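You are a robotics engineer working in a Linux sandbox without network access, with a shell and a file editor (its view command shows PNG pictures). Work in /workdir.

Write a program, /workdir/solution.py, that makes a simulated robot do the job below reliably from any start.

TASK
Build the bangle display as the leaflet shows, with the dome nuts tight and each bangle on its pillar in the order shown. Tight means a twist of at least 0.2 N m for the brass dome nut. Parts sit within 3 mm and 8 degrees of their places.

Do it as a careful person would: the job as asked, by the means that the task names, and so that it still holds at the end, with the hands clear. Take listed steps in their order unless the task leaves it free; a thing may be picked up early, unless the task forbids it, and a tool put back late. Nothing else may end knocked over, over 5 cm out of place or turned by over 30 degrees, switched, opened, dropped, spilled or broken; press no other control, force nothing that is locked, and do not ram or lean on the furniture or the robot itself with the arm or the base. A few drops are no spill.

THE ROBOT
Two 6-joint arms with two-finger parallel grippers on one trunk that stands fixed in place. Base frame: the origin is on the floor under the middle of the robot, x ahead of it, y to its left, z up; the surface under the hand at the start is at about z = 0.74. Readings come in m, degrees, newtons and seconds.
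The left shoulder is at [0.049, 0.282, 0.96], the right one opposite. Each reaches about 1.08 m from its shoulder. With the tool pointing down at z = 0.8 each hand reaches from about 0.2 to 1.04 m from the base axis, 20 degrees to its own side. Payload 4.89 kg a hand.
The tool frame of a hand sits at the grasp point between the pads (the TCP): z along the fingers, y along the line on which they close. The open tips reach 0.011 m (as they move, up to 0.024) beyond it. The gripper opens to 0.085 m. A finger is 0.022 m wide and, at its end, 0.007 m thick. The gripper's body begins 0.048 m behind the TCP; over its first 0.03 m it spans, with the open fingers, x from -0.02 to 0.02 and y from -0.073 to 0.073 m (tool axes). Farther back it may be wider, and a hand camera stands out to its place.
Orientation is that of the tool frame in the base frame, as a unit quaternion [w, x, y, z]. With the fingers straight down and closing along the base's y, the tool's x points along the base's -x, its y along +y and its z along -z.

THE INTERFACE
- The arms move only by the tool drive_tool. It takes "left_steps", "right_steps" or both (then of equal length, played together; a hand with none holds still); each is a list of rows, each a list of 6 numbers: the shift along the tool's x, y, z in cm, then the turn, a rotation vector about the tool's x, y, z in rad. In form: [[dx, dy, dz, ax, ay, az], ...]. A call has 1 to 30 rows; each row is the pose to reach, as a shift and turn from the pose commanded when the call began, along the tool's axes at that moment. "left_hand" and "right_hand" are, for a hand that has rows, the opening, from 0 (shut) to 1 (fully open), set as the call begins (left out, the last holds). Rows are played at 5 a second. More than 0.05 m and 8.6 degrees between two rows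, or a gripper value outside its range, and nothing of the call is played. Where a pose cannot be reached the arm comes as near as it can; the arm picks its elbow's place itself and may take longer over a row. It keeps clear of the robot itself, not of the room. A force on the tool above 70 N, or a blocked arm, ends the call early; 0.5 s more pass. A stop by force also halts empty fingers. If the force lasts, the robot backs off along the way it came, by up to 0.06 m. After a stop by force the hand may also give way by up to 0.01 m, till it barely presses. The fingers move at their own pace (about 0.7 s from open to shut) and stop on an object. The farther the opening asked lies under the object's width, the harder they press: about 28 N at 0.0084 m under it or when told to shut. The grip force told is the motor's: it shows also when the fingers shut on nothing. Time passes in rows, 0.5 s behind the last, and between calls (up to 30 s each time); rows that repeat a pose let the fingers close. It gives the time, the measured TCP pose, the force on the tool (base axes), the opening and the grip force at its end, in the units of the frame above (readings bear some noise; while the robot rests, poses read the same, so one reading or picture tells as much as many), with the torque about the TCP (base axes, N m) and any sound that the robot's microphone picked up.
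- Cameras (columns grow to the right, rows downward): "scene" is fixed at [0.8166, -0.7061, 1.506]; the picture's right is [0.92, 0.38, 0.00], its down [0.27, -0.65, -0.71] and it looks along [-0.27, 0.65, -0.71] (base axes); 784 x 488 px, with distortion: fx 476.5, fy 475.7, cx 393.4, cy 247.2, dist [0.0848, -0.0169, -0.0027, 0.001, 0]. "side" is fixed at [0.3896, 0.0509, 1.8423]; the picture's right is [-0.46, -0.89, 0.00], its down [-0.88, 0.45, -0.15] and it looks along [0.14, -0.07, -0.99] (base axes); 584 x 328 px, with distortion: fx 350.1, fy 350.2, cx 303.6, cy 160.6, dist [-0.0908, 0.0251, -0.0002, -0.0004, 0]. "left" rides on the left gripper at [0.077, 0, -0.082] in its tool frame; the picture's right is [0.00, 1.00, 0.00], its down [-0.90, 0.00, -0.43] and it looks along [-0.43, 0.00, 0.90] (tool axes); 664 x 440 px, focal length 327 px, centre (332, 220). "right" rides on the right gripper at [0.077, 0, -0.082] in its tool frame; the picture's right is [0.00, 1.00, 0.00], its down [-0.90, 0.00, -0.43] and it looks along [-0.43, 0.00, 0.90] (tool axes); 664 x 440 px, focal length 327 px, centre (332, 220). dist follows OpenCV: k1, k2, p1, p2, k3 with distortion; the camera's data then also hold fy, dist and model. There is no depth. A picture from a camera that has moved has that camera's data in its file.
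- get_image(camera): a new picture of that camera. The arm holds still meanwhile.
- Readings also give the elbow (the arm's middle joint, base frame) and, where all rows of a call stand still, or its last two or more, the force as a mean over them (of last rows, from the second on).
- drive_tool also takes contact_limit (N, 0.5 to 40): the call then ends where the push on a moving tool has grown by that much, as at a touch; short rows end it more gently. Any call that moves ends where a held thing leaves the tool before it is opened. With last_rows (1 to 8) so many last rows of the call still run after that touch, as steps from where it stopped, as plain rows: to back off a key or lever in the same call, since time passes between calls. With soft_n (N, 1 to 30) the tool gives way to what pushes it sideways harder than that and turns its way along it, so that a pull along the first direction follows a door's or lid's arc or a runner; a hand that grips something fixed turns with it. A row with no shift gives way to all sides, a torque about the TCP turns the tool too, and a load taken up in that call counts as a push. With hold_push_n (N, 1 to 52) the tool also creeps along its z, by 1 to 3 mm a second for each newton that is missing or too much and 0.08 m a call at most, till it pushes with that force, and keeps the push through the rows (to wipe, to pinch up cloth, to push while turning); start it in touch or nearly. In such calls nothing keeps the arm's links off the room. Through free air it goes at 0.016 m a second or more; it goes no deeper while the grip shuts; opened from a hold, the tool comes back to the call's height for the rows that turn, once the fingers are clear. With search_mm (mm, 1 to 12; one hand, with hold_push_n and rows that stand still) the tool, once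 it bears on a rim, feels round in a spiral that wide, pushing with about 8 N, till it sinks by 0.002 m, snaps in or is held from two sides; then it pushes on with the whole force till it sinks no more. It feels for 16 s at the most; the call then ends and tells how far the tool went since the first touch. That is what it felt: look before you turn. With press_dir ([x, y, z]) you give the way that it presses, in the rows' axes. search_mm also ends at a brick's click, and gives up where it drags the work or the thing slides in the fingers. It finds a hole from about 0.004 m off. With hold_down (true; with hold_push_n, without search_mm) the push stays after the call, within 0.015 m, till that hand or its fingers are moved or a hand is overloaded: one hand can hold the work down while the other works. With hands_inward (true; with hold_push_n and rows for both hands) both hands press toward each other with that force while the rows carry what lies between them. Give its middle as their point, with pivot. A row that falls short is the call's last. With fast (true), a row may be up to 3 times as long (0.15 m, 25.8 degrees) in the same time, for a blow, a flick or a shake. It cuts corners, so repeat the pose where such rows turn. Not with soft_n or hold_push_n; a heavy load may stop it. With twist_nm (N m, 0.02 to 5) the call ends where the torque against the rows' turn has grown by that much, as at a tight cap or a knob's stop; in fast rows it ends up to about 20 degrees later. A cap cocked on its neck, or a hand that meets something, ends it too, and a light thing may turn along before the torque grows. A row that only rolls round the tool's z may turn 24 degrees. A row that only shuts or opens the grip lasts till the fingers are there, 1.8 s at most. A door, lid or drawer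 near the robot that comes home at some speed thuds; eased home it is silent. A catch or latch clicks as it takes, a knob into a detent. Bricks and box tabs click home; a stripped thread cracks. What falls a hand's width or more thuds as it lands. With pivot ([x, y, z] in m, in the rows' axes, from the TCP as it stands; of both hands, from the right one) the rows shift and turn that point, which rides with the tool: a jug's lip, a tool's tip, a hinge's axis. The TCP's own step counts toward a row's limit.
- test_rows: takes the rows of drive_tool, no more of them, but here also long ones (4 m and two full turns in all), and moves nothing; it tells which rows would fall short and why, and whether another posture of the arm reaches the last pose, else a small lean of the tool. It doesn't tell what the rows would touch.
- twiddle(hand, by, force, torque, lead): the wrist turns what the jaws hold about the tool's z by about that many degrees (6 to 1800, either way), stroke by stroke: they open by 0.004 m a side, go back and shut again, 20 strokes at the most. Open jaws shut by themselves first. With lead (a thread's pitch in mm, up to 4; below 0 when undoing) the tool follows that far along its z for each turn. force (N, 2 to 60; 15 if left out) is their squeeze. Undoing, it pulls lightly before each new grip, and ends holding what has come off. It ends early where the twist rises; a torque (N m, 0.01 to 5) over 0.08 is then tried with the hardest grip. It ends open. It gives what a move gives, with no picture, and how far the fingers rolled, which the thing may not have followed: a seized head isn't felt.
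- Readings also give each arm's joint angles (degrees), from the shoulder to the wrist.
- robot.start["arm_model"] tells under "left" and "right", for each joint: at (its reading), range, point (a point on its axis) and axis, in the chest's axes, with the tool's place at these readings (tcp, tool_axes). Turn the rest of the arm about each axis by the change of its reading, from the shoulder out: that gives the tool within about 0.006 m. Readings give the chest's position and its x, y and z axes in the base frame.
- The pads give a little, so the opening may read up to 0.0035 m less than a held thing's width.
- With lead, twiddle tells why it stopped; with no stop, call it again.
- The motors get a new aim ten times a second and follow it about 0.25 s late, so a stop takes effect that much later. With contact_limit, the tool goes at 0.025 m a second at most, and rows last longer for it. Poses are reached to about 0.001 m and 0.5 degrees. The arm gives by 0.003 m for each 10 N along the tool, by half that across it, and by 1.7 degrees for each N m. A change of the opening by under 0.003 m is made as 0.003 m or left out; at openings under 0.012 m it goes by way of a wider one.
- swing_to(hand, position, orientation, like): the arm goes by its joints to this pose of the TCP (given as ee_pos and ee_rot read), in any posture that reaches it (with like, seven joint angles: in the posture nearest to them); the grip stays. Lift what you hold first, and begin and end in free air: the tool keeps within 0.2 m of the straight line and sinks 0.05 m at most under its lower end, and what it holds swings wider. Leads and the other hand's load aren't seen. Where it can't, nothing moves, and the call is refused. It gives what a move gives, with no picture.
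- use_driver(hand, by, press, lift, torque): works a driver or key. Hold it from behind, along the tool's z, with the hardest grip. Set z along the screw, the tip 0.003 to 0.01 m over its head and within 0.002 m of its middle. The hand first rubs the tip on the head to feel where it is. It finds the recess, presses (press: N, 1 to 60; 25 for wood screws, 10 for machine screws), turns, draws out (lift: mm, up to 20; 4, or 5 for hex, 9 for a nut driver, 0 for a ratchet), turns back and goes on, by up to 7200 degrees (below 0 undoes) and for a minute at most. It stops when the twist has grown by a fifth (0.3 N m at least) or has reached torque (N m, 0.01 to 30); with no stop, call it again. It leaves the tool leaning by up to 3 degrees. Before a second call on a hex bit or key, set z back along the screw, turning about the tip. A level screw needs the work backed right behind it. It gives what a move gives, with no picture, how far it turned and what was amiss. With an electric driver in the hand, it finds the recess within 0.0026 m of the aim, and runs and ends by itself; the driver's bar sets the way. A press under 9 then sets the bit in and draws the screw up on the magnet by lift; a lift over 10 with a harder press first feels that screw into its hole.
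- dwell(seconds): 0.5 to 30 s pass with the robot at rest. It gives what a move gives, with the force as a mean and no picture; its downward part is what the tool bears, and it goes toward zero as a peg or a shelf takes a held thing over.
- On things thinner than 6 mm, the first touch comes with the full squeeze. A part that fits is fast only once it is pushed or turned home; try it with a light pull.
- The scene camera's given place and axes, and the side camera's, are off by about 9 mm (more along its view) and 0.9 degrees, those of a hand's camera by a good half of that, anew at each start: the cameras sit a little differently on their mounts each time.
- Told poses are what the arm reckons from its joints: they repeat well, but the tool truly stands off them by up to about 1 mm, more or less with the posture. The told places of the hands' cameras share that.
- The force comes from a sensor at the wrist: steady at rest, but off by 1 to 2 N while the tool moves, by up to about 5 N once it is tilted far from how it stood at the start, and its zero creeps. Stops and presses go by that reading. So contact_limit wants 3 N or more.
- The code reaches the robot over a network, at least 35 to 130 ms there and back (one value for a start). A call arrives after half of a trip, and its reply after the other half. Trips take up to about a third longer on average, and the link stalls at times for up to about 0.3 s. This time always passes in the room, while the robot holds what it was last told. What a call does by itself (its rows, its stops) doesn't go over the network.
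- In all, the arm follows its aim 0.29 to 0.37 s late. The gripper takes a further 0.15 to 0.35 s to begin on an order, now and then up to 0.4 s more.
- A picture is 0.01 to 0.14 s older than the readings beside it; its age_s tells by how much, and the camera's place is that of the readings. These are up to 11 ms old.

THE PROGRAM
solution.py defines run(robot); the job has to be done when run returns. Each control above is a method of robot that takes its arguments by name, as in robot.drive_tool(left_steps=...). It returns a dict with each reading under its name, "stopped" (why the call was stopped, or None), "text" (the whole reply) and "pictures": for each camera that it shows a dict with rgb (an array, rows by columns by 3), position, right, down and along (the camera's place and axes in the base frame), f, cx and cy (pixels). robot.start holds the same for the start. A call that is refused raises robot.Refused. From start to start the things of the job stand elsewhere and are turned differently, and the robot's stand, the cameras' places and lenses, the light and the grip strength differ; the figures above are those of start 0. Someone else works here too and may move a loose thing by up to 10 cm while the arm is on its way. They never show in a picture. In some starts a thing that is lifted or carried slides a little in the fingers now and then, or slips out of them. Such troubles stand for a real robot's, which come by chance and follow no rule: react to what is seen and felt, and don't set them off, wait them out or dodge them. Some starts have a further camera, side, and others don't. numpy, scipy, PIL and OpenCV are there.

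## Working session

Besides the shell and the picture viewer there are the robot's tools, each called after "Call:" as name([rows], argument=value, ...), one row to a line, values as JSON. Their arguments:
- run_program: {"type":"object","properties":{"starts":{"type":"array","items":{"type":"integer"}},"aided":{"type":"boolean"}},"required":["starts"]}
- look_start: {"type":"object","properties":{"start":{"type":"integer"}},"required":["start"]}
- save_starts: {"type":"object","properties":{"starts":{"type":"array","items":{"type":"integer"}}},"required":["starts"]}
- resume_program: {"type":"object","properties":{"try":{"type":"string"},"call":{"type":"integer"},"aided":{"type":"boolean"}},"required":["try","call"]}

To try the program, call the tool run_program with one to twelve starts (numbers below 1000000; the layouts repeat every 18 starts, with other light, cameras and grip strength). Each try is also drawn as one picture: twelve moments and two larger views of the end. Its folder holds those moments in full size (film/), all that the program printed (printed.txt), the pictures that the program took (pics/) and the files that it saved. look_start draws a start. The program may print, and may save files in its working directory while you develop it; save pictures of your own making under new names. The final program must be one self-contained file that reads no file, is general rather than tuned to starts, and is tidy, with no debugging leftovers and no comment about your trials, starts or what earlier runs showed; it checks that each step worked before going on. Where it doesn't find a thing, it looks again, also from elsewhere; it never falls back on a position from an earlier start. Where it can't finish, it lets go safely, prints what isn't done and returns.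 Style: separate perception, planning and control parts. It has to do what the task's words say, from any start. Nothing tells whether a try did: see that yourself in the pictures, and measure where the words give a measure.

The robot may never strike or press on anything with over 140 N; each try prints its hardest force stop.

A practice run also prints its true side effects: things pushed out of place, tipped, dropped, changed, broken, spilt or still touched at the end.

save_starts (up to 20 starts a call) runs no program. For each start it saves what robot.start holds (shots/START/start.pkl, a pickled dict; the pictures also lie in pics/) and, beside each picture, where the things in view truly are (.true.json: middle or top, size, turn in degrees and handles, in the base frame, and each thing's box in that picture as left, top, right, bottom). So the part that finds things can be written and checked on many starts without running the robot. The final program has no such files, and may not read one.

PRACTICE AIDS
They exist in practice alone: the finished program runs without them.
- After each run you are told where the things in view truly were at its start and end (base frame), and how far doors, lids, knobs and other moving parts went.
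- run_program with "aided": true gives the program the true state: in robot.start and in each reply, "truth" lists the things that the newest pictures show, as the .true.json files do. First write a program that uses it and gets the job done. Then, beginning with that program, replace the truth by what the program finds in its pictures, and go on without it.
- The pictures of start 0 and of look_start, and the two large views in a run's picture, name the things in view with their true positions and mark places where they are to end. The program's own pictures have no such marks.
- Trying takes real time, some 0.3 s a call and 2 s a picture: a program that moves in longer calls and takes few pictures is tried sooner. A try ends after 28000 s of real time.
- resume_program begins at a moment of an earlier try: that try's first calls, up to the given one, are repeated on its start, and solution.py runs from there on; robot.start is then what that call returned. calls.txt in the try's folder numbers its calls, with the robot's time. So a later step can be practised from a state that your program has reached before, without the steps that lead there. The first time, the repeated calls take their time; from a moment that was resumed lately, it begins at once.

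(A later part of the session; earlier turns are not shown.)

```bash
cd /workdir; echo START3; sed -n '/=== mount post/,$p' runs/016_start3/trace.txt | grep -v cand | cut -c1-140; echo START8; sed -n '/=== mount bangle blue/,$p' runs/016_start8/trace.txt | grep -v cand | cut -c1-140 | head -40; echo SLIP; grep -B4 -A8 -m1 '!!' runs/016_start0/trace.txt | cut -c1-260
```

```text
START3
 518 1044.8 === mount post None [-50.  46.   8.   0.]
 518 1044.8 plan right [ 874.6 -180.   880.    82.5    0.     0. ] [755.6 -30.2 882.   82.5   0.    0. ] 5.4 clutter 
 520 1048.0   fit post sup 0.72/67 d [-0.52 -5.17  0.   -0.  ] [ 875.1 -174.1  746.    -0. ]
 520 1048.0 plan right [ 875.1 -174.1  880.    82.5    0.     0. ] [755.6 -30.2 882.   82.5   0.    0. ] 4.3 clutter 0
 522 1055.5   creep False [-0.2  0.3 -0.3] z 879.7 F [0.  0.5 1. ]
 523 1055.5   fit post sup 0.75/158 d [-0.59 -2.07  0.    0.  ] [ 874.5 -176.2  746.     0. ]
 525 1057.7   fingers 5.0 14.1 F [0.  0.4 0.4]
 527 1061.6   inhand sup 0.91/100 [-0.53  0.28  2.51  0.05  1.18  0.01]
 527 1061.6   fit base sup 0.92/483 d [0.21 0.04 0.   0.02] [709.6 -80.4 740.  -90. ]
 529 1063.4   inhand sup 0.91/99 [-1.27  0.09  1.07  0.04  0.57  0.01]
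 529 1063.4   fit base sup 0.88/474 d [-0.2  -0.06  0.   -0.03] [709.6 -80.2 740.  -90. ]
 535 1071.3   centre [-0.14  0.01  0.17]
 536 1072.9   creep False [0.3 0.5 2.5] z 896.1 F [-1.2 -0.1  4.6]
 537 1074.1   creep True [-0.5 -0.2  5.7] z 896.3 F [-0.2  0.   1. ]
 539 1075.6   inhand sup 0.89/101 [-0.93  0.05  0.55 -0.1   0.83  0.01]
 539 1075.6   fit base sup 0.92/478 d [0.06 0.02 0.   0.01] [709.6 -80.3 740.  -90. ]
 541 1077.3   inhand sup 0.87/102 [-0.23 -0.02  0.16 -0.03  0.05  0.01]
 541 1077.3   fit base sup 0.86/480 d [-0.13 -0.11  0.    0.04] [709.5 -80.1 740.  -89.9]
 542 1078.9   centre [-0.22  0.18  0.86]
 543 1080.6   creep False [-0.   0.4  2.4] z 896.3 F [-0.6 -0.2  5.2]
 544 1081.5   creep False [0.3 0.4 5.4] z 896.3 F [-1.  -0.3  9.8]
 545 1083.5   creep False [0.4 0.1 2.1] z 885.0 F [-0.5 -0.2 14.6]
 546 1085.2   fingers 30.0 29.4 F [-0.1 -0.2  0.4]
 549 1088.3   fit post sup 0.59/70 d [-1.47  0.73  1.05 -0.  ] [756.2 -28.6 749.1 -89.9]
 549 1088.3 seated True
 549 1088.3 === mount post None [50. 46.  8.  0.]
 549 1088.3 plan right [ 886.3 -232.9  880.    82.5    0.     0. ] [ 755.5 -130.1  882.    82.6    0.     0. ] 5.2 clutter 
 551 1091.6   fit post sup 0.92/65 d [ 0.38 -0.63 -0.    0.  ] [ 885.6 -232.6  746.     0. ]
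 551 1091.6 plan right [ 885.6 -232.6  880.    82.5    0.     0. ] [ 755.5 -130.1  882.    82.6    0.     0. ] 4.2 clutter 7
 553 1099.1   creep False [ 0.4  0.4 -0.9] z 879.1 F [0.1 0.3 0.7]
 554 1099.1   fit post sup 0.91/160 d [ 0.02  0.03 -0.    0.  ] [ 885.7 -232.5  746.     0. ]
 555 1100.6   fingers 5.0 14.1 F [0.  0.4 0.4]
 557 1104.2   inhand sup 0.93/97 [-2.4   0.11 -0.06 -0.2   0.3   0.01]
 557 1104.2   fit base sup 0.91/448 d [ 0.17  0.19  0.   -0.06] [709.7 -80.3 740.  -90. ]
 559 1106.0   inhand sup 0.92/100 [-1.23  0.02  1.06 -0.02  0.86  0.01]
 559 1106.0   fit base sup 0.91/417 d [0.13 0.08 0.   0.  ] [709.7 -80.4 740.  -90. ]
 566 1115.1   centre [0.28 0.09 0.03]
 567 1116.9   creep True [ 0.6 -0.1  3.8] z 895.0 F [0.  0.1 0.6]
 569 1118.3   inhand sup 0.88/98 [-0.94  0.1   0.71  0.06  0.56  0.01]
 569 1118.3   fit base sup 0.92/422 d [-0.12 -0.23  0.    0.05] [709.5 -80.3 740.  -89.9]
 571 1120.1   inhand sup 0.87/100 [-0.79  0.05  0.56  0.05  0.17  0.01]
 571 1120.1   fit base sup 0.89/413 d [ 0.08 -0.05  0.   -0.04] [709.5 -80.4 740.  -90. ]
 574 1124.3   centre [-0.06  0.24  0.28]
 575 1126.0   creep False [ 0.9 -0.2  3. ] z 895.2 F [-1.   0.5  6. ]
 576 1127.2   creep True [ 0.3 -0.1  5.5] z 894.7 F [ 0.   0.5 -0.2]
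 578 1128.6   inhand sup 0.87/90 [-0.86  0.07 -0.18  0.18  0.78 -0.01]
 578 1128.6   fit base sup 0.91/417 d [-0.06 -0.02  0.   -0.  ] [709.4 -80.3 740.  -90. ]
 583 1135.2   centre [-0.02  0.04 -0.19]
 584 1136.9   creep False [ 0.4 -0.1  2.7] z 894.5 F [-0.7  0.3  5.2]
 585 1138.1   creep True [ 0.7 -0.1  5.4] z 894.2 F [0.  1.1 0.2]
 590 1144.6   centre [-0.2   0.13  0.01]
 591 1146.3   creep False [ 0.3 -0.1  2.2] z 894.2 F [-0.9  0.4  4.6]
 592 1147.1   creep False [0.5 0.  5.2] z 894.2 F [-1.1  0.3 10.2]
 593 1149.2   creep False [ 0.3 -0.1  1.1] z 882.1 F [-0.5  0.1 13. ]
 594 1150.9   fingers 30.0 29.4 F [-0.4  0.2  0.6]
 597 1154.0   fit post sup 0.63/67 d [-3.02  0.02 -0.23  0.  ] [ 755.5 -127.3  747.8  -90. ]
 597 1154.0 seated True
 597 1154.0 === mount header sign None [  0.  46. 157.   0.]
 597 1154.0 plan left [859.5  44.  780.4 -72.7   0.    0. ] [755.4 -80.3 937.4 -90.    0.    0. ] 6.5 clutter 
 600 1165.1   fit header sign sup 1.00/208 d [ 1.62  0.11 -0.   -0.61] [859.6  44.  740.  -72.6]
 600 1165.1 plan left [859.6  44.  780.4 -72.6   0.    0. ] [755.4 -80.3 937.4 -90.    0.    0. ] 5.0 clutter 0
 602 1172.2   creep False [ 0.2  0.2 -0.5] z 779.9 F [ 1.  -0.2  0.9]
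 603 1172.2   fit header sign sup 0.90/278 d [-0.13 -0.   -0.   -0.07] [859.5  44.1 740.  -72.7]
 604 1173.8   fingers 9.0 17.9 F [ 1.1 -0.5  1.6]
 606 1177.9   inhand sup 0.95/168 [-0.24 -0.21  0.6  -0.03  0.16  0.11]
 606 1177.9   fit base sup 0.95/320 d [ 0.19  0.65 -0.    0.01] [710.1 -80.5 740.  -90. ]
 608 1179.6   inhand sup 0.97/143 [-0.05 -0.04 -0.11  0.   -0.14  0.04]
 608 1179.6   fit base sup 0.93/323 d [ 0.29 -0.12  0.    0.  ] [710.  -80.8 740.  -90. ]
 608 1179.6   centre [-0.1  -0.12  0.66]
 609 1181.5   creep False [-0.1 -0.1 -0.5] z 945.9 F [ 0.2 -0.6 -0.1]
 610 1182.4   creep False [-0.4 -0.3 -0.1] z 943.3 F [ 0.7 -0.9 -0.3]
 611 1184.1   creep False [-0.4 -0.1  0. ] z 935.4 F [ 0.8  0.1 -0.3]
 612 1185.4 !! None ['heard=thud']
 612 1185.4   fingers 34.0 34.6 F [1.  0.1 0.6]
 614 1187.0   fit header sign sup 0.40/216 d [ 1.43 -2.42  4.92 -1.25] [753.6 -82.2 901.9 -91.2]
 614 1187.0 seated True
START8
 433  879.3 === mount bangle blue [ 100.  -16.   22. -115.]
 433  879.3 plan left [813.8 314.9 758.4  38.5   0.    0. ] [ 742.5 -130.   805.4 -153.2    0.     0. ] 7.6 clutter 
 436  890.5   fit bangle sup 0.85/195 d [0.14 0.11 0.   0.  ] [813.9 315.  740.    0. ]
 436  890.5   clasp -16.0
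 436  890.5 plan left [813.9 315.  758.4  36.5   0.    0. ] [ 742.5 -130.   805.4 -153.2    0.     0. ] 6.5 clutter 50
 438  898.2   creep False [ 0.2 -0.2 -0.6] z 757.8 F [-0.4  0.7 -0.3]
 439  898.2   fit bangle sup 0.64/284 d [-0.03  0.4   0.    0.  ] [814.  315.4 740.  -16. ]
 440  900.5   fingers 59.0 67.7 F [-0.5  0.7 -0.3]
 443  909.0   inhand sup 0.49/222 [-1.5   0.4  -4.42 -0.34 10.13  0.03]
 443  909.0   clasp -160.0
 443  909.0   fit base sup 0.80/598 d [ 0.04 -0.64  0.    0.01] [759.1 -30.2 740.  -90.7]
 445  915.1   inhand sup 0.68/219 [ 0.87 -0.03 -1.88 -0.14 -0.51  0.02]
 445  915.1   clasp 164.0
 445  915.1   fit base sup 0.71/563 d [ 0.09  1.21  0.   -0.01] [760.3 -30.3 740.  -90.7]
 447  921.4   inhand sup 0.92/173 [ 1.71 -0.61 -8.24  0.3  -9.11 -0.03]
 447  921.4   clasp 0.0
 447  921.4   fit base sup 0.70/637 d [-0.27 -1.47  0.01  0.09] [758.8 -30.1 740.  -90.6]
 449  923.5   inhand sup 0.89/171 [ 0.18 -0.23 -0.43  0.86 -0.24  0.02]
 449  923.5   clasp 0.0
 449  923.5   fit base sup 0.77/624 d [ 0.23  0.52  0.   -0.06] [759.3 -30.3 740.  -90.6]
 451  925.2   inhand sup 0.92/170 [ 0.1  -0.01 -0.11  0.12  0.13  0.01]
 451  925.2   clasp 0.0
 451  925.2   fit base sup 0.79/625 d [-0.12 -0.14  0.   -0.  ] [759.2 -30.2 740.  -90.6]
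 454  929.3   centre [-0.2   0.19  0.  ]
 455  931.1   creep False [0.1 0.1 0.2] z 843.3 F [-0.3  1.1 -0.9]
 456  934.2   creep False [0.4 0.1 2.1] z 797.2 F [-1.1  1.4  2.6]
 457  935.5   creep True [ 0.3 -0.  10.2] z 797.3 F [-0.5  0.8  0.1]
 459  937.2   inhand sup 0.89/170 [-0.04  0.01  0.05  0.   -0.04  0.  ]
 459  937.2   clasp 0.0
 459  937.2   fit base sup 0.74/615 d [ 0.02 -0.    0.   -0.05] [759.2 -30.2 740.  -90.7]
 465  945.3   centre [ 0.26 -0.03 -0.45]
 466  947.0   creep False [ 0.2 -0.4 -0.3] z 844.0 F [ 0.   0.4 -1. ]
 467  950.3   creep False [0.2 0.2 1. ] z 797.3 F [0.5 1.2 1.1]
 468  951.6   creep True [0.2 0.3 9. ] z 797.3 F [0.  0.9 0.7]
 470  953.3   inhand sup 0.91/148 [-0.07  0.02 -3.65 -0.05 -0.14  0.01]
 470  953.3   clasp 0.0
 470  953.3   fit base sup 0.74/598 d [0.01 0.12 0.   0.  ] [759.3 -30.2 740.  -90.7]
 472  955.1   inhand sup 0.91/148 [-0.01  0.01  0.02 -0.01 -0.    0.02]
 472  955.1   clasp 0.0
 472  955.1   fit base sup 0.75/614 d [-0.   -0.26  0.    0.08] [759.1 -30.2 740.  -90.6]
SLIP
 110  223.5 plan right [468.5  46.6 766.9  45.    0.    0. ] [610.2 120.7 857.9  41.7   0.    0. ] 5.0 clutter 74
 112  230.7   creep False [ 0.3  0.  -0.7] z 766.2 F [0.3 0.2 0.4]
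 113  230.7   fit dome nut sup 0.84/83 d [ 0.58  0.19 -0.   -0.  ] [469.   46.8 740.   -0. ]
 114  232.4   fingers 18.6 27.6 F [0.1 0.3 0.4]
 115  234.1 !! stopped in row 6 (right hand): the held thing left the tool; the commanded pose is now the measured one []
 116  234.1 !! search dome nut [475.1  50.6 740.    0. ]
 121  248.7 cand dome nut [([511.3, -9.2], 0.56), ([463.3, -17.2], 0.53), ([457.3, 44.8], 0.51)]
 121  248.7   fit dome nut sup 0.91/55 d [ 0.95  0.41 -0.   -0.  ] [458.3  45.2 740.   -0. ]
 121  248.7 found [458.3  45.2 740.   -0. ]
 121  248.7 plan left [458.3  45.2 766.9  67.5   0.    0. ] [610.2 120.7 857.9  64.2   0.    0. ] 5.0 clutter 
 123  251.9 cand dome nut [([458.5, 45.4], 0.68), ([462.5, -18.6], 0.5)]
 123  251.9   fit dome nut sup 0.94/47 d [-0.36 -0.33 -0.   -0.  ] [458.1  45.1 740.   -0. ]
 123  251.9 plan left [458.1  45.1 766.9   7.5   0.    0. ] [610.2 120.7 857.9   4.2   0.    0. ] 6.1 clutter 109
```

View /workdir/runs/016_start0/film.png

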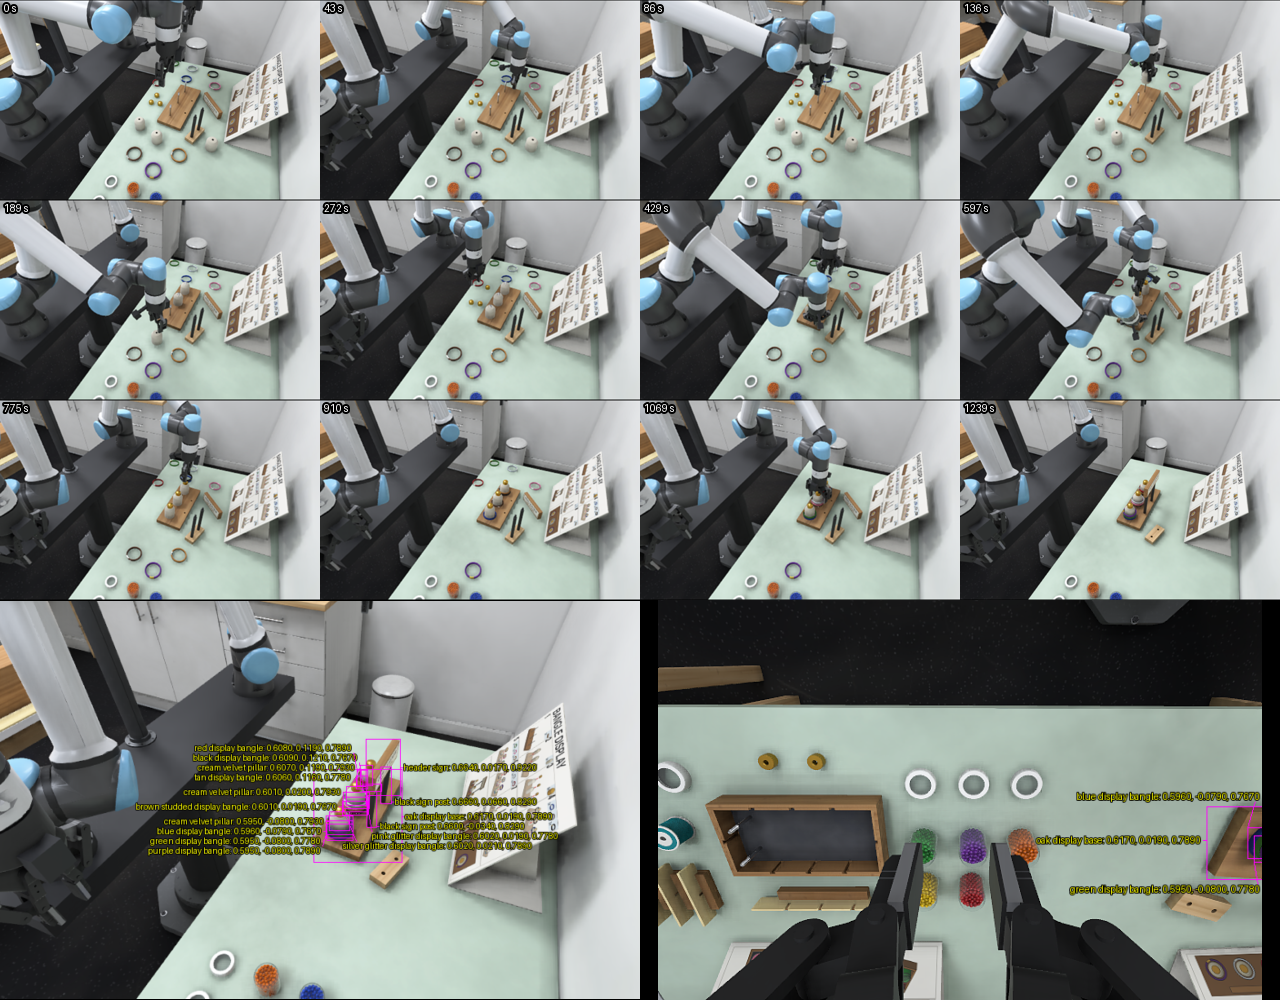

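```bash
cd /workdir && wc -l src/* && cat src/a_head.py src/b_shapes.py src/c_view.py src/d_fit.py
```

```text
      0 src/__pycache__
     94 src/a_head.py
     87 src/b_shapes.py
     82 src/c_view.py
    143 src/d_fit.py
    169 src/e_find.py
    130 src/e_scene.py
    246 src/f_plan.py
    117 src/g_arm.py
    318 src/h_job.py
   1386 totalwc: src/__pycache__: Is a directory
```

```bash
cd /workdir && cat src/e_find.py src/e_scene.py src/f_plan.py
```

```text
# =====================================================================================
# Perception: finding things on the table
# =====================================================================================

# Tones of the materials as (lightness, red, blue) and the spread of their hue.
COLOURS = {
    "table": (-0.1, 0.0, 0.0, 0.04), "wood": (-0.42, 0.33, -0.27, 0.10), "cream": (-0.05, 0.10, 0.01, 0.035),
    "brass": (-0.35, 0.3, -1.0, 0.33), "black": (-1.35, 0.06, 0.0, 0.12), "tan": (-0.45, 0.35, -0.34, 0.12),
    "red": (-1.02, 0.89, 0.06, 0.25), "brown": (-0.9, 0.30, -0.12, 0.10), "pink": (-0.36, 0.44, 0.24, 0.14),
    "silver": (-0.1, 0.05, 0.11, 0.045), "blue": (-0.84, -0.19, 0.65, 0.22),
    "green": (-0.42, -0.39, -0.51, 0.2), "purple": (-0.95, 0.47, 0.72, 0.22),
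}
BANGLE_COLOURS = [colour for layer in LAYERS for colour in layer]
WORK_AREA = ((0.3, -0.75), (1.2, 0.75))


def likeness(tones, colour):
    """From 0 to 1, how well the tones go with a colour; "any" is all that isn't the table."""
    if colour == "any":
        return 1 - likeness(tones * np.float32([0.6, 1, 1]), "table")
    light, red, blue, spread = COLOURS[colour]
    hue = ((tones[..., 1] - red) ** 2 + (tones[..., 2] - blue) ** 2) / spread ** 2
    return np.exp(-0.5 * (hue + ((tones[..., 0] - light) / 0.5) ** 2))


@dataclass(frozen=True)
class Pattern:
    """What a thing looks like from above at some heights: a rounded box, or a ring, of one colour,
    which stands out from what is around it by at least contrast."""
    colour: str
    contrast: float
    heights: tuple
    half_length: float = 0.0
    half_width: float = 0.0
    radius: float = 0.0
    step: float = 0.002
    yaws: tuple = (0.0,)


PATTERNS = {
    BASE: Pattern("wood", 0.55, (BOARD_TOP,), 0.155, 0.0625, step=0.004, yaws=tuple(range(-180, 0, 3))),
    PILLAR: Pattern("cream", 0.38, (0.02, 0.04), radius=0.025),
    NUT: Pattern("brass", 0.45, (0.012,), radius=0.0135),
    BANGLE: Pattern("any", 0.36, (0.007,), radius=BANGLE_RADIUS),
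    POST: Pattern("black", 0.28, tuple(np.linspace(0.025, 0.16, 7)), radius=0.007),
    SIGN: Pattern("wood", 0.55, (0.05,), 0.08, 0.009, yaws=tuple(range(-180, 0, 4))),
    LEAFLET: Pattern("any", 0.5, (0.0,), LEAFLET_WIDTH / 2, 0.02, step=0.004, yaws=tuple(range(-120, -59, 2))),
}


def level_grid(area, step):
    (x0, y0), (x1, y1) = area
    return np.stack(np.meshgrid(np.arange(x0, x1, step), np.arange(y0, y1, step), indexing="ij"), -1)


def level_map(views, grid, z, colour):
    """The colour's likeness over a level grid, averaged over the views, and where any view sees."""
    points = np.dstack([grid, np.full(grid.shape[:2], z)])
    total, weight = np.zeros((2,) + grid.shape[:2], np.float32)
    for view in views:
        tones, shown = view.tones_at(points)
        rays = np.float32(points - view.camera[:3, 3])
        steepness = shown * rays[..., 2] ** 2 / np.sum(rays ** 2, -1)
        total += steepness ** 3 * likeness(tones, colour)
        weight += steepness ** 3
    return total / np.maximum(weight, 1e-6), np.float32(weight > 0.02)


def pattern_masks(shape, yaw):
    """The cells that a thing covers, and a band of cells around it."""
    pattern = PATTERNS[shape]
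    half = int((np.hypot(pattern.half_length, 2 * pattern.half_width) + pattern.radius) / pattern.step) + 7
    cells = np.stack(np.mgrid[-half:half + 1, -half:half + 1], -1) * pattern.step
    x, y = cells @ heading(yaw), cells @ heading(yaw + 90)
    if shape is LEAFLET:
        y = y - pattern.half_width
    distance = np.hypot(np.maximum(np.abs(x) - pattern.half_length, 0),
                        np.maximum(np.abs(y) - pattern.half_width, 0)) - pattern.radius
    if shape.hollow:
        distance = np.abs(distance) - 0.003
    band = (distance > 1.5 * pattern.step) & (distance < 5.5 * pattern.step)
    if shape is LEAFLET:
        return np.float32(distance <= 0), np.float32(band & (y < 0)) * np.float32(1 + 4 * (y > -pattern.half_width))
    return np.float32(distance <= 0), np.float32(band)


def candidates(shape, views, area, colour=None, count=6):
    """The frames where a thing's pattern stands out most, the best first, with their contrast."""
    pattern = PATTERNS[shape]
    grid = level_grid(area, pattern.step)
    maps = [level_map(views, grid, TABLE_HEIGHT + height, colour or pattern.colour) for height in pattern.heights]
    value, seen = np.mean([v * s for v, s in maps], 0), np.mean([s for _, s in maps], 0)

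    def mean_under(mask):
        share = cv2.filter2D(seen, -1, mask / mask.sum(), borderType=cv2.BORDER_CONSTANT)
        total = cv2.filter2D(value, -1, mask / mask.sum(), borderType=cv2.BORDER_CONSTANT)
        return total / np.maximum(share, 0.01), share

    contrasts = []
    for yaw in pattern.yaws:
        (inside, share), (around, share_around) = map(mean_under, pattern_masks(shape, yaw))
        contrasts.append((inside - around) * np.minimum(np.minimum(share, share_around) / 0.7, 1))
    contrast, best_yaw = np.max(contrasts, 0), np.argmax(contrasts, 0)
    found = []
    for _ in range(count):
        cell = np.unravel_index(contrast.argmax(), contrast.shape)
        if contrast[cell] < pattern.contrast:
            break
        found.append((standing(*grid[cell], TABLE_HEIGHT, pattern.yaws[best_yaw[cell]]), contrast[cell]))
        span = max(2 * pattern.radius, pattern.half_length, 0.03)
        contrast[np.linalg.norm(grid - grid[cell], axis=-1) < span] = 0
    return found


def area_around(frame, reach_x, reach_y=None):
    half = np.array([reach_x, reach_y or reach_x])
    return frame[:2, 3] - half, frame[:2, 3] + half


def find_base(views):
    """The base's frame, with the post holes on its +y side, or None."""
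    def hole_lightness(frame):
        holes = moved(frame, [[*hole, BOARD_TOP] for hole in POST_HOLES])
        return np.mean([t[0] for view in views for t, shown in zip(*view.tones_at(holes)) if shown] or [0])

    for guess, _ in candidates(BASE, views, WORK_AREA, count=1):
        return min((refine_standing(BASE, views, guess @ turn(z=spin), reaches=(14, 8, 4, 2)).frame
                    for spin in (0, 180)), key=hole_lightness)
    return None


def clasp_turn(views, frame):
    """By how much a bangle's clasp lies off the frame's x: it is the arc that least matches the band."""
    top = moved(frame, lathe([(BANGLE_RADIUS + dr, 0.0098) for dr in (-0.001, 0, 0.001)], count=180))
    total, weight = np.zeros((2, 180))
    for view in views:
        tones, shown = view.tones_at(top)
        tones, shown = tones.mean(1), shown.all(1)
        if shown.mean() > 0.5:
            off = (tones - np.median(tones[shown], 0)) * [0.15, 1, 1]
            sharpness = shown / np.linalg.norm(view.camera[:3, 3] - frame[:3, 3]) ** 4
            off = np.linalg.norm(off, axis=1)
            total += sharpness * np.minimum(off / np.percentile(off[shown], 95), 1)
            weight += sharpness
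    oddness = np.where(weight > 0, total / np.maximum(weight, 1e-9), 0.3)
    arc = np.clip(7.5 - np.abs(np.arange(-10, 11)), 0, 3)
    return 2.0 * np.argmax(np.convolve(np.r_[oddness[-10:], oddness, oddness[:10]], arc, "valid"))


def fit_in_hand(shape, view, expected, grip_point):
    """A held thing's frame in the tool's frame. Between the pads it can only slide and pitch."""
    pivot = shift(*moved(expected, grip_point))

    def frame(values):
        return pivot @ shift(*values[:3]) @ turn(*values[3:]) @ inverse(pivot) @ expected

    def fit_from(x, z, pitch):
        return fit_outline(shape, [view], lambda _, values: inverse(view.eye.mount) @ frame(values),
                           [0.003, 0.0005, 0.003, 0.4, 1.5 if shape is NUT else 4, 0.4],
                           (10, 6, 3, 2, 2), [x, 0, z, 0, pitch, 0])

    best = fit_from(0, 0, 0)
    if best.support < 0.8:
        others = [fit_from(x, z, pitch) for x in (-0.006, 0, 0.006) for z in (0, 0.008) for pitch in (-12, 0, 12)]
        best = max([best] + others, key=lambda fit: fit.support * fit.seen * (1.1 if fit is best else 1))
    best.frame = frame(best.values)
    return best


# =====================================================================================
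# Perception: what is known of the table
# =====================================================================================

KIT = [(PILLAR, None, 3), (NUT, None, 3), (POST, None, 2), (SIGN, None, 1)] + [
    (BANGLE, colour, 1) for colour in BANGLE_COLOURS]
HOLDER_FLOOR = 0.006


@dataclass(eq=False)
class Thing:
    """A thing in the room. seat is its frame on the base once it is mounted."""
    shape: Shape
    frame: np.ndarray
    colour: str = None
    seat: np.ndarray = None

    @property
    def name(self):
        return f"{self.colour} {self.shape.name}" if self.colour else self.shape.name

    @property
    def cloud(self):
        return np.vstack([solid.reshape(-1, 3) for solid in self.shape.solids])


def without(view, things):
    """A copy of the view in which these things are left out."""
    view = view.afresh()
    for thing in things:
        pieces = [thing.cloud]
        if thing.shape.hollow:
            sections = thing.shape.solids[0][::3]
            pieces = np.concatenate([sections, np.roll(sections, 1, 0)], 1)
        for piece in moved(thing.frame, pieces):
            if moved(inverse(view.camera), piece)[:, 2].min() > 0.02:
                view.hide(piece)
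    return view


def measure(shape, views, guess):
    """Fits a standing part near a guess; a bangle's frame is turned to its clasp."""
    fit = refine_standing(shape, views, guess)
    if shape is BANGLE:
        fit.frame = fit.frame @ turn(z=clasp_turn(views, fit.frame))
    return fit


class Scene:
    def __init__(self):
        self.base = None
        self.parts = []
        self.fixtures = {}

    def things(self, but=None):
        things = [self.base, *self.parts, *self.fixtures.values()]
        return [thing for thing in things if thing is not None and thing is not but]

    def loose(self, shape, colour=None):
        return [part for part in self.parts if part.shape is shape and part.colour == colour and part.seat is None]

    def mounted(self):
        return [part for part in self.parts if part.seat is not None]

    def move_base(self, frame):
        self.base.frame = frame
        for part in self.mounted():
            part.frame = frame @ part.seat

    def sightings(self, shape, colour, views, area, but=None):
        """Frames of such parts in an area, leaving out those that are known already."""
        known = [part for part in self.parts if part is not but and part.shape is shape]
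        return [measure(shape, views, guess @ shift(z=HOLDER_FLOOR * (shape is POST))).frame
                for guess, _ in candidates(shape, views, area, colour)
                if all(apart(guess, part.frame) > 0.02 for part in known)]

    def take_stock(self, views):
        """Adds the parts that are still missing. Tells whether all is found."""
        area = area_around(self.base.frame @ shift(y=0.04), 0.36, 0.58)
        missing = 0
        for shape, colour, count in KIT:
            wanted = count - len(self.loose(shape, colour))
            frames = self.sightings(shape, colour, views, area)[:wanted] if wanted else []
            self.parts += [Thing(shape, frame, colour) for frame in frames]
            missing += wanted - len(frames)
        behind = area_around(self.base.frame @ shift(y=0.28), 0.18, 0.4)
        for frame, _ in candidates(LEAFLET, views, behind, count=1):
            self.fixtures[LEAFLET] = Thing(LEAFLET, frame)
            self.fixtures[WALL] = Thing(WALL, standing(*frame[:3, 3], -90))
        self.note_holder()
        return not missing and LEAFLET in self.fixtures

    def note_holder(self):
        posts = [post.frame[:2, 3] for post in self.loose(POST)]
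        if len(posts) == 2 and np.linalg.norm(posts[1] - posts[0]) < 0.07:
            yaw = np.degrees(np.arctan2(*(posts[1] - posts[0])[::-1]))
            self.fixtures[HOLDER] = Thing(HOLDER, standing(*np.mean(posts, 0), TABLE_HEIGHT, yaw))

    def follow(self, part, views, reach):
        """Looks for a loose part within reach of where it was. Tells whether it is found."""
        margin = reach + np.hypot(*part.cloud[:, :2].T).max() + 0.02
        frames = self.sightings(part.shape, part.colour, views, area_around(part.frame, margin), but=part)
        frames = [frame for frame in frames if apart(frame, part.frame) < reach]
        if frames:
            part.frame = min(frames, key=lambda frame: apart(frame, part.frame))
            self.note_holder()
        return bool(frames)

    def follow_base(self, views):
        """Fits the base, helped by the studs, nuts and posts on it. Tells whether it is in its place."""
        def clouds(*shapes):
            return tuple(moved(part.seat, part.cloud) for part in self.mounted() if part.shape in shapes)

        tops = clouds(NUT) + tuple(lathe([(0.004, STUD_TOP)], *stud) for stud in STUDS[len(clouds(NUT)):])
        display = replace(BASE, solids=BASE.solids + clouds(PILLAR, BANGLE), marks=BASE.marks + tops + clouds(POST))
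        fit = refine_standing(display, views, self.base.frame)
        if fit.support > 0.4:
            self.move_base(fit.frame)
        return fit.support > 0.4

    def clutter(self, view, around):
        """Blocks for whatever else the view shows near a frame."""
        known = [thing for thing in self.things() if thing.shape is not WALL and apart(thing.frame, around) < 0.3]
        grid = level_grid(area_around(around, 0.1), 0.004)
        other, seen = level_map([without(view, known)], grid, TABLE_HEIGHT, "any")
        solid = cv2.erode(np.uint8(other * seen > 0.8), np.ones((3, 3), np.uint8))
        return np.reshape([[*cell, TABLE_HEIGHT + 0.06, 1, 0, 0, 0, 0.008]
                           for cell in grid[::2, ::2][solid[::2, ::2] > 0]], (-1, 8))


# =====================================================================================
# Planning: reach and clearance
# =====================================================================================

SIDES = {"left": 1, "right": -1}
WINDING_LIMIT = 168.0
LEAST_SPARE_REACH = 0.012


def shoulder(side):
    return np.array([0.06, 0.42 * SIDES[side], 0.96])


def stretch(side, frame):
    """How much reach the arm has to spare at a tool frame, and the yaw that leaves its wrist unwound."""
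    along = frame[:3, 2]
    wrist = frame[:3, 3] - 0.242 * along - shoulder(side)
    radius = max(np.hypot(wrist[0], wrist[1]), 0.2)
    yaw = np.degrees(np.arctan2(wrist[1], wrist[0]) + SIDES[side] * np.arcsin(0.134 / radius))
    link = np.array([-along[2], along[:2] @ heading(yaw)])
    span = [np.sqrt(radius ** 2 - 0.134 ** 2), wrist[2]] - 0.1 * link / np.linalg.norm(link)
    return 0.817 - np.linalg.norm(span), yaw


def leaned(side, pose):
    """The pose, leaned away from the shoulder as far as the arm needs to reach it."""
    pose = np.array(pose, float)
    outward = pose[:2] - shoulder(side)[:2]
    for _ in range(120):
        if stretch(side, tool_frame(pose))[0] >= LEAST_SPARE_REACH:
            break
        pose[4:] += 0.5 * outward / np.linalg.norm(outward)
    return pose


def viewpoint(side, spot, yaw, height):
    """The pose from which the hand's camera sees a spot of the table from a height."""
    level = np.asarray(spot)[:2] + (0.077 - 0.27 * height) * heading(yaw)
    return leaned(side, [*level, TABLE_HEIGHT + height - 0.082, yaw, 0, 0])


def hand_points(opening):
    """Points on the undersides of fingers, palm, body, camera and wrist, in the tool's frame."""
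    sections = finger_sections(opening)
    rims = np.concatenate([sections, (sections + np.roll(sections, 1, 2)) / 2], 2)
    fingers = [rims[:, :-1] * (1 - share) + rims[:, 1:] * share for share in (0, 1 / 3, 2 / 3)]
    half_span = sections[1, -1, 2, 1]
    palm = [[x, y, PALM] for x in np.linspace(-0.02, 0.02, 5) for y in np.linspace(-half_span, half_span, 15)]
    camera = [[x, y, z] for x in np.linspace(0.03, 0.11, 8) for y in np.linspace(-0.035, 0.035, 7)
              for z in (-0.065, -0.13) if z > -0.1 or x > 0.1 or abs(y) > 0.03]
    body = lathe([(0.03, -0.075), (0.045, -0.075), (0.048, -0.12), (0.05, -0.16),
                  (0.065, -0.19), (0.075, -0.24)], count=20)
    return np.vstack([np.reshape(part, (-1, 3)) for part in (fingers, palm, camera, body)])


def blocks_of(things):
    """The room that things take, as rows of (x, y, top, cos, sin, half length, half width, rounding)."""
    return np.reshape([[*moved(thing.frame, [x, y, top]), *heading(yaw_of(thing.frame)), *size]
                       for thing in things for x, y, *size, top in thing.shape.blocks], (-1, 8))


def clearance(points, blocks):
    """The least distance from points to blocks, which reach from the table up to their tops."""
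    x, y, top, cos, sin, half_length, half_width, rounding = np.float32(blocks).T
    points = np.float32(points)[..., None]
    dx, dy = points[:, 0] - x, points[:, 1] - y
    level = np.hypot(np.maximum(np.abs(dx * cos + dy * sin) - half_length, 0),
                     np.maximum(np.abs(dy * cos - dx * sin) - half_width, 0)) - rounding
    return np.min(np.hypot(np.maximum(level, 0), np.maximum(points[:, 2] - top, 0)), initial=1.0)


# =====================================================================================
# Planning: grasps
# =====================================================================================

@dataclass(frozen=True)
class Hold:
    """How a part is handled: the height of the grip on it, how far the tips reach past the grip,
    its width there, the opening to approach with, and how far it slides down onto its seat."""
    height: float
    depth: float
    width: float
    opening: float
    entry: float


BANGLE_RELEASE = 0.025          # over the board; any lower, the palm would meet the dome nut
HOLDS = {
    PILLAR: Hold(0.030, 0.012, 0.050, 0.066, STUD_TOP - BOARD_TOP),
    NUT: Hold(0.007, 0.004, 0.0276, 0.041, 0.007),
    BANGLE: Hold(0.0055, 0.004, 0.068, 0.082, PILLAR_HEIGHT + NUT_HEIGHT - BANGLE_RELEASE),
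    POST: Hold(0.1285, 0.019, 0.014, 0.030, SPIGOT),
    SIGN: Hold(0.032, 0.016, 0.018, 0.034, SPIGOT),
}
LOOK_RISE = 0.09


def release_frame(shape, seat):
    """Where on the base the hand lets go of a part."""
    return shift(z=BOARD_TOP + BANGLE_RELEASE - seat[2, 3]) @ seat if shape is BANGLE else seat


def grip_frame(shape, spin, tilt, along=0.0, cant=0.0):
    """The tool's frame in a part's frame: spun about the part's axis and tilted about the line on
    which the fingers close. On a flat part the grip moves toward the tips' lower corners. The sign
    may also be taken along its length, and by a canted hand, which rocks it as the fingers close."""
    hold = HOLDS[shape]
    cornerward = 0.0003 * np.clip(tilt, -20, 20) * (hold.height < 0.01)
    depth = hold.depth * (1 - min(abs(tilt), 20) / 45)
    return (turn(z=spin) @ shift(along, 0, hold.height) @ turn(x=cant) @ FINGERS_DOWN @ turn(y=tilt)
            @ shift(cornerward, 0, depth - fingertip(hold.width)))


def rate(side, frame, rise, points, blocks, clutter=()):
    """The pose for a tool frame, and its cost; the hand must also be able to rise straight from it."""
    spare, unwound = stretch(side, frame)
    spare = min(spare, stretch(side, shift(z=rise) @ frame)[0])
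    pose = tool_pose(frame, unwound)
    winding = abs(pose[3] - unwound) / WINDING_LIMIT
    if spare < LEAST_SPARE_REACH or winding > 1:
        return pose, np.inf
    hand = moved(frame, points)
    room = min(clearance(hand, blocks), hand[points[:, 2] <= PALM, 2].min() - TABLE_HEIGHT)
    if room < 0.002:
        return pose, np.inf
    crowding = max(1 - clearance(hand, clutter) / 0.015, 0) if len(clutter) else 0
    return pose, 0.04 / min(room, 0.025) + 0.03 / min(spare, 0.06) - 0.5 * min(spare, 0.3) + winding ** 4 + 3 * crowding


@dataclass
class Grasp:
    side: str
    pick: np.ndarray
    place: np.ndarray
    in_hand: np.ndarray
    cost: float


def plan_grasp(thing, goal, others, clutter, poses):
    """The best way for one of the arms, which stand at poses, to take a thing to its goal, or None."""
    shape, hold = thing.shape, HOLDS[thing.shape]
    points = hand_points(hold.opening)
    at_pick = blocks_of(others)
    at_place = blocks_of([other for other in others if other.seat is None or apart(other.frame, goal) > 0.01])
    if shape is SIGN:
        spins, alongs, cants = np.array([0.0, 180.0]), (0, -0.02, 0.02, -0.04, 0.04), (0, -4, 4, -8, 8)
    else:
        spins, alongs, cants = np.arange(0, 360, 7.5), (0,), (0,)
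    if shape is BANGLE:
        spins = spins[np.abs(wrapped(spins, 180)) <= 52.5]
    best = None
    for tilts in ((0,), (-6, 6), (-12, 12), (-18, 18), (-26, 26)):
        for side, tilt, along, cant in itertools.product(poses, tilts, alongs, cants):
            base_cost = abs(tilt) / 6 + abs(along) / 0.015 + abs(cant) / 3
            base_cost += 1.0 * (np.linalg.norm(poses[side][:2] - thing.frame[:2, 3]) > 0.1)
            if best and best.cost < base_cost + 3.9:
                continue
            picks, pick_costs = map(np.array, zip(*(
                rate(side, thing.frame @ grip_frame(shape, spin, tilt, along, cant), 0.04, points, at_pick, clutter)
                for spin in spins)))
            places, place_costs = map(np.array, zip(*(
                rate(side, goal @ grip_frame(shape, spin, tilt, along), hold.entry + 0.01, points, at_place)
                for spin in spins)))
            costs = (base_cost + (pick_costs + np.abs(picks[:, 3] - poses[side][3]) / 150)[:, None]
                     + place_costs + np.abs(picks[:, 3:4] - places[:, 3]) / 300)
            if shape is BANGLE:
                costs[~np.eye(len(spins), dtype=bool)] = np.inf
            i, j = np.unravel_index(costs.argmin(), costs.shape)
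            if costs[i, j] < (best.cost if best else np.inf):
                best = Grasp(side, picks[i], places[j], inverse(grip_frame(shape, spins[i], tilt, along)), costs[i, j])
    return best


def aligned(tool, in_hand, goal, symmetry):
    """The tool frame nearest to this one that holds a part upright at its goal. symmetry is the
    turn after which the part looks the same, or None for a round one."""
    part = tool @ in_hand
    axis = part[:3, 2]
    upright = turn(*np.degrees(np.cross(axis, [0, 0, 1])) / np.sinc(np.arccos(min(axis[2], 1)) / np.pi))
    spin = wrapped(yaw_of(goal) - yaw_of(upright @ part), symmetry) if symmetry else 0.0
    return shift(*goal[:3, 3]) @ turn(z=spin) @ upright @ shift(*-part[:3, 3]) @ tool


def winding_side(base, stud):
    """The arm that winds a nut: the one at whose end of the base it is, else the one with more reach."""
    if abs(stud[1, 3] - base[1, 3]) > 0.03:
        return "left" if stud[1, 3] > base[1, 3] else "right"
    return max(SIDES, key=lambda side: stretch(side, stud @ FINGERS_DOWN)[0])


def plan_steadying(side, base, stud, others):
    """The pose in which shut fingers press on their own end of the board, leaning clear of the
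    hand that winds the nut at stud."""
    points, blocks = hand_points(0.0), blocks_of([other for other in others if other.shape is not BASE])
    ends = moved(base, [[x, 0.035, BOARD_TOP] for x in (-0.137, 0.137)])
    tip = ends[np.argmax(ends[:, 1] * SIDES[side])]
    inward = np.degrees(np.arctan2(*(stud[:2, 3] - tip[:2])[::-1]))
    options = []
    for lean, way, yaw in itertools.product((10, 20, 30), (-45, -20, 0, 20, 45), range(0, 360, 15)):
        frame = tool_frame([*tip, yaw, *lean * heading(inward + way)]) @ shift(z=-fingertip(0.0))
        pose, cost = rate(side, frame, 0.03, points, blocks)
        hand = moved(frame, points[points[:, 2] <= PALM])
        gap = np.linalg.norm(hand[:, :2] - stud[:2, 3], axis=1).min() - 0.117
        if gap > 0.008 and cost < np.inf:
            options.append((cost + lean / 10 + 0.08 / min(gap, 0.05), pose))
    return min(options, key=lambda option: option[0])[1] if options else None


# =====================================================================================
# Planning: paths
# =====================================================================================

def route(side, start, goal, points, blocks, margin, lowest):
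    """The corners of a way up, across and down, at the least height at which the points (hand and
    load) keep a margin from the blocks and stay above lowest."""
    count = int(np.linalg.norm(goal[:2] - start[:2]) / 0.015 + abs(goal[3] - start[3]) / 8) + 3
    for height in np.arange(max(start[2], goal[2]), 1.3, 0.01):
        across = np.linspace(start, goal, count)
        across[:, 2] = height
        clouds = (moved(tool_frame(leaned(side, pose)), points) for pose in across)
        if all(cloud[:, 2].min() > lowest and clearance(cloud, blocks) > margin for cloud in clouds):
            break
    return [across[0], across[-1], goal]


def row_count(a, b, length=0.045, angle=8.0):
    """How many rows of the greatest length and angle lie between two poses."""
    return max(np.linalg.norm(b[:3] - a[:3]) / length, (abs(b[3] - a[3]) + np.hypot(*(b - a)[4:])) / angle)


def glide(side, start, corners):
    """Rows from corner to corner that start and end each leg gently and stay within reach."""
    rows, last = [], start
    for corner in corners:
        if row_count(start, corner) < 0.002:
            continue
        count = int(np.ceil(row_count(start, corner))) + 2
        speeds = np.minimum(np.minimum(np.arange(1, count + 1), np.arange(count, 0, -1)), 3)
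        for share in np.cumsum(speeds) / speeds.sum():
            row = leaned(side, start + (corner - start) * share)
            rows += list(np.linspace(last, row, int(row_count(last, row, 0.047, 8.3)) + 2)[1:])
            last = row
        start = corner
    return rows + [last]
```

```bash
cd /workdir && cat src/g_arm.py
```

```text
# =====================================================================================
# Control: one arm
# =====================================================================================

class Trouble(Exception):
    """A step did not go as planned."""


class Slip(Trouble):
    """A part is no longer between the fingers."""


class Arm:
    """pose and frame are where the tool is measured to be; aim is the pose that it was told.
    They differ by a fraction of a millimetre that comes out anew with each move."""

    def __init__(self, robot, side):
        self.robot, self.side = robot, side
        self.eye = Eye()
        self.held = None
        self.in_hand = None
        self.note(robot.start)
        self.aim = self.pose

    def note(self, reply):
        def reading(name):
            return reply[f"{self.side}_{name}"]

        told = shift(*reading("ee_pos"))
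        told[:3, :3] = Rotation.from_quat(np.roll(reading("ee_rot"), -1)).as_matrix()
        joints = reading("joint angles")
        self.frame = self.eye.datum @ told
        self.pose = tool_pose(self.frame, (joints[6] - joints[0]) * SIDES[self.side])
        self.opening = reading("opening")
        self.force = np.array(reading("ft_force"))
        self.twist = reading("ft_torque")[2]

    def move_datum(self, offset):
        self.eye.datum = shift(*offset) @ self.eye.datum
        self.frame = shift(*offset) @ self.frame
        self.pose, self.aim = (pose + np.r_[offset, 0, 0, 0] for pose in (self.pose, self.aim))

    def drive(self, rows, **options):
        """One call of the robot. Keeps track of the aim and gives the reason of a stop, if any."""
        steps = inverse(tool_frame(self.aim)) @ [tool_frame(row) for row in rows]
        options[f"{self.side}_steps"] = [
            np.r_[step[:3, 3] * 100, Rotation.from_matrix(step[:3, :3]).as_rotvec()].tolist() for step in steps]
        reply = self.robot.drive_tool(**options)
        self.note(reply)
        before, self.aim = self.aim, np.array(rows[-1])
        way = self.aim - before
        if reply["stopped"] and "contact_limit" in options and way[:3].any():
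            self.aim = before + way * ((self.pose - before)[:3] @ way[:3]) / (way[:3] @ way[:3])
        if row_count(self.pose, self.aim, 0.0025, 1.5) > 1 or (reply["stopped"] and "contact_limit" not in options):
            self.aim = self.pose
        elif np.linalg.norm(way[:3]) > 0.02:
            self.aim = self.aim + 0.3 * (self.pose - self.aim)
        return reply["stopped"]

    def play(self, rows, opening=None, **options):
        """Drives through poses. Tells whether a touch or twist that was asked for ended them."""
        if opening is not None:
            options[f"{self.side}_hand"] = float(np.clip(opening / FULL_OPENING, 0, 1))
        for first in range(0, len(rows), 30):
            stopped = self.drive(rows[first:first + 30], **options)
            if self.held and self.opening < HOLDS[self.held.shape].width - 0.005:
                raise Slip(f"the {self.held.name} slipped out of the fingers")
            if stopped and "asked" in stopped:
                return True
            if stopped:
                raise Trouble(stopped)
        return False

    def go(self, *corners, opening=None):
        for _ in range(3):
            rows = glide(self.side, self.aim, corners)
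            self.play(rows, opening)
            if row_count(self.pose, rows[-1], 0.0025, 1.5) < 1:
                return
            corners = corners[-1:]
        raise Trouble(f"the {self.side} arm fell short")

    def creep(self, pose, limit=5.0, step=0.004):
        """Goes straight toward a pose until something is touched. Tells whether it was."""
        rows = np.linspace(self.aim, pose, int(row_count(self.aim, pose, step, 2.0)) + 2)[1:]
        return self.play([leaned(self.side, row) for row in rows], contact_limit=limit)

    def roll(self, pose, step, **options):
        return self.play(np.linspace(self.aim, pose, int(abs(pose[3] - self.aim[3]) / step) + 2)[1:], **options)

    def centre(self, point, target):
        """Brings a point of the tool's frame over a target, by small hops until one lands well."""
        for gain in (1.0, 0.3, 0.3, 0.3, 0.3, 0.3, 0.3):
            miss = target - moved(self.frame, point)
            if np.hypot(miss[0], miss[1]) < 0.00033 and abs(miss[2]) < 0.001:
                break
            aim = self.aim + gain * np.r_[miss, 0, 0, 0]
            self.play([raised(aim, 0.004), raised(aim, 0.002), aim])

    def set_fingers(self, opening):
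        self.play([self.aim], opening)

    def rest(self, seconds=0.5):
        self.note(self.robot.dwell(seconds=seconds))

    def look(self):
        return View(self.robot.get_image(camera=self.side)["pictures"][self.side], self.eye, self.opening)

    def points(self, opening=None):
        """The hand and its load as points in the tool's frame."""
        points = hand_points(max(self.opening, opening or 0))
        return np.vstack([points, moved(self.in_hand, self.held.cloud[::3])]) if self.held else points

    def load_frame(self):
        return self.frame @ self.in_hand
```

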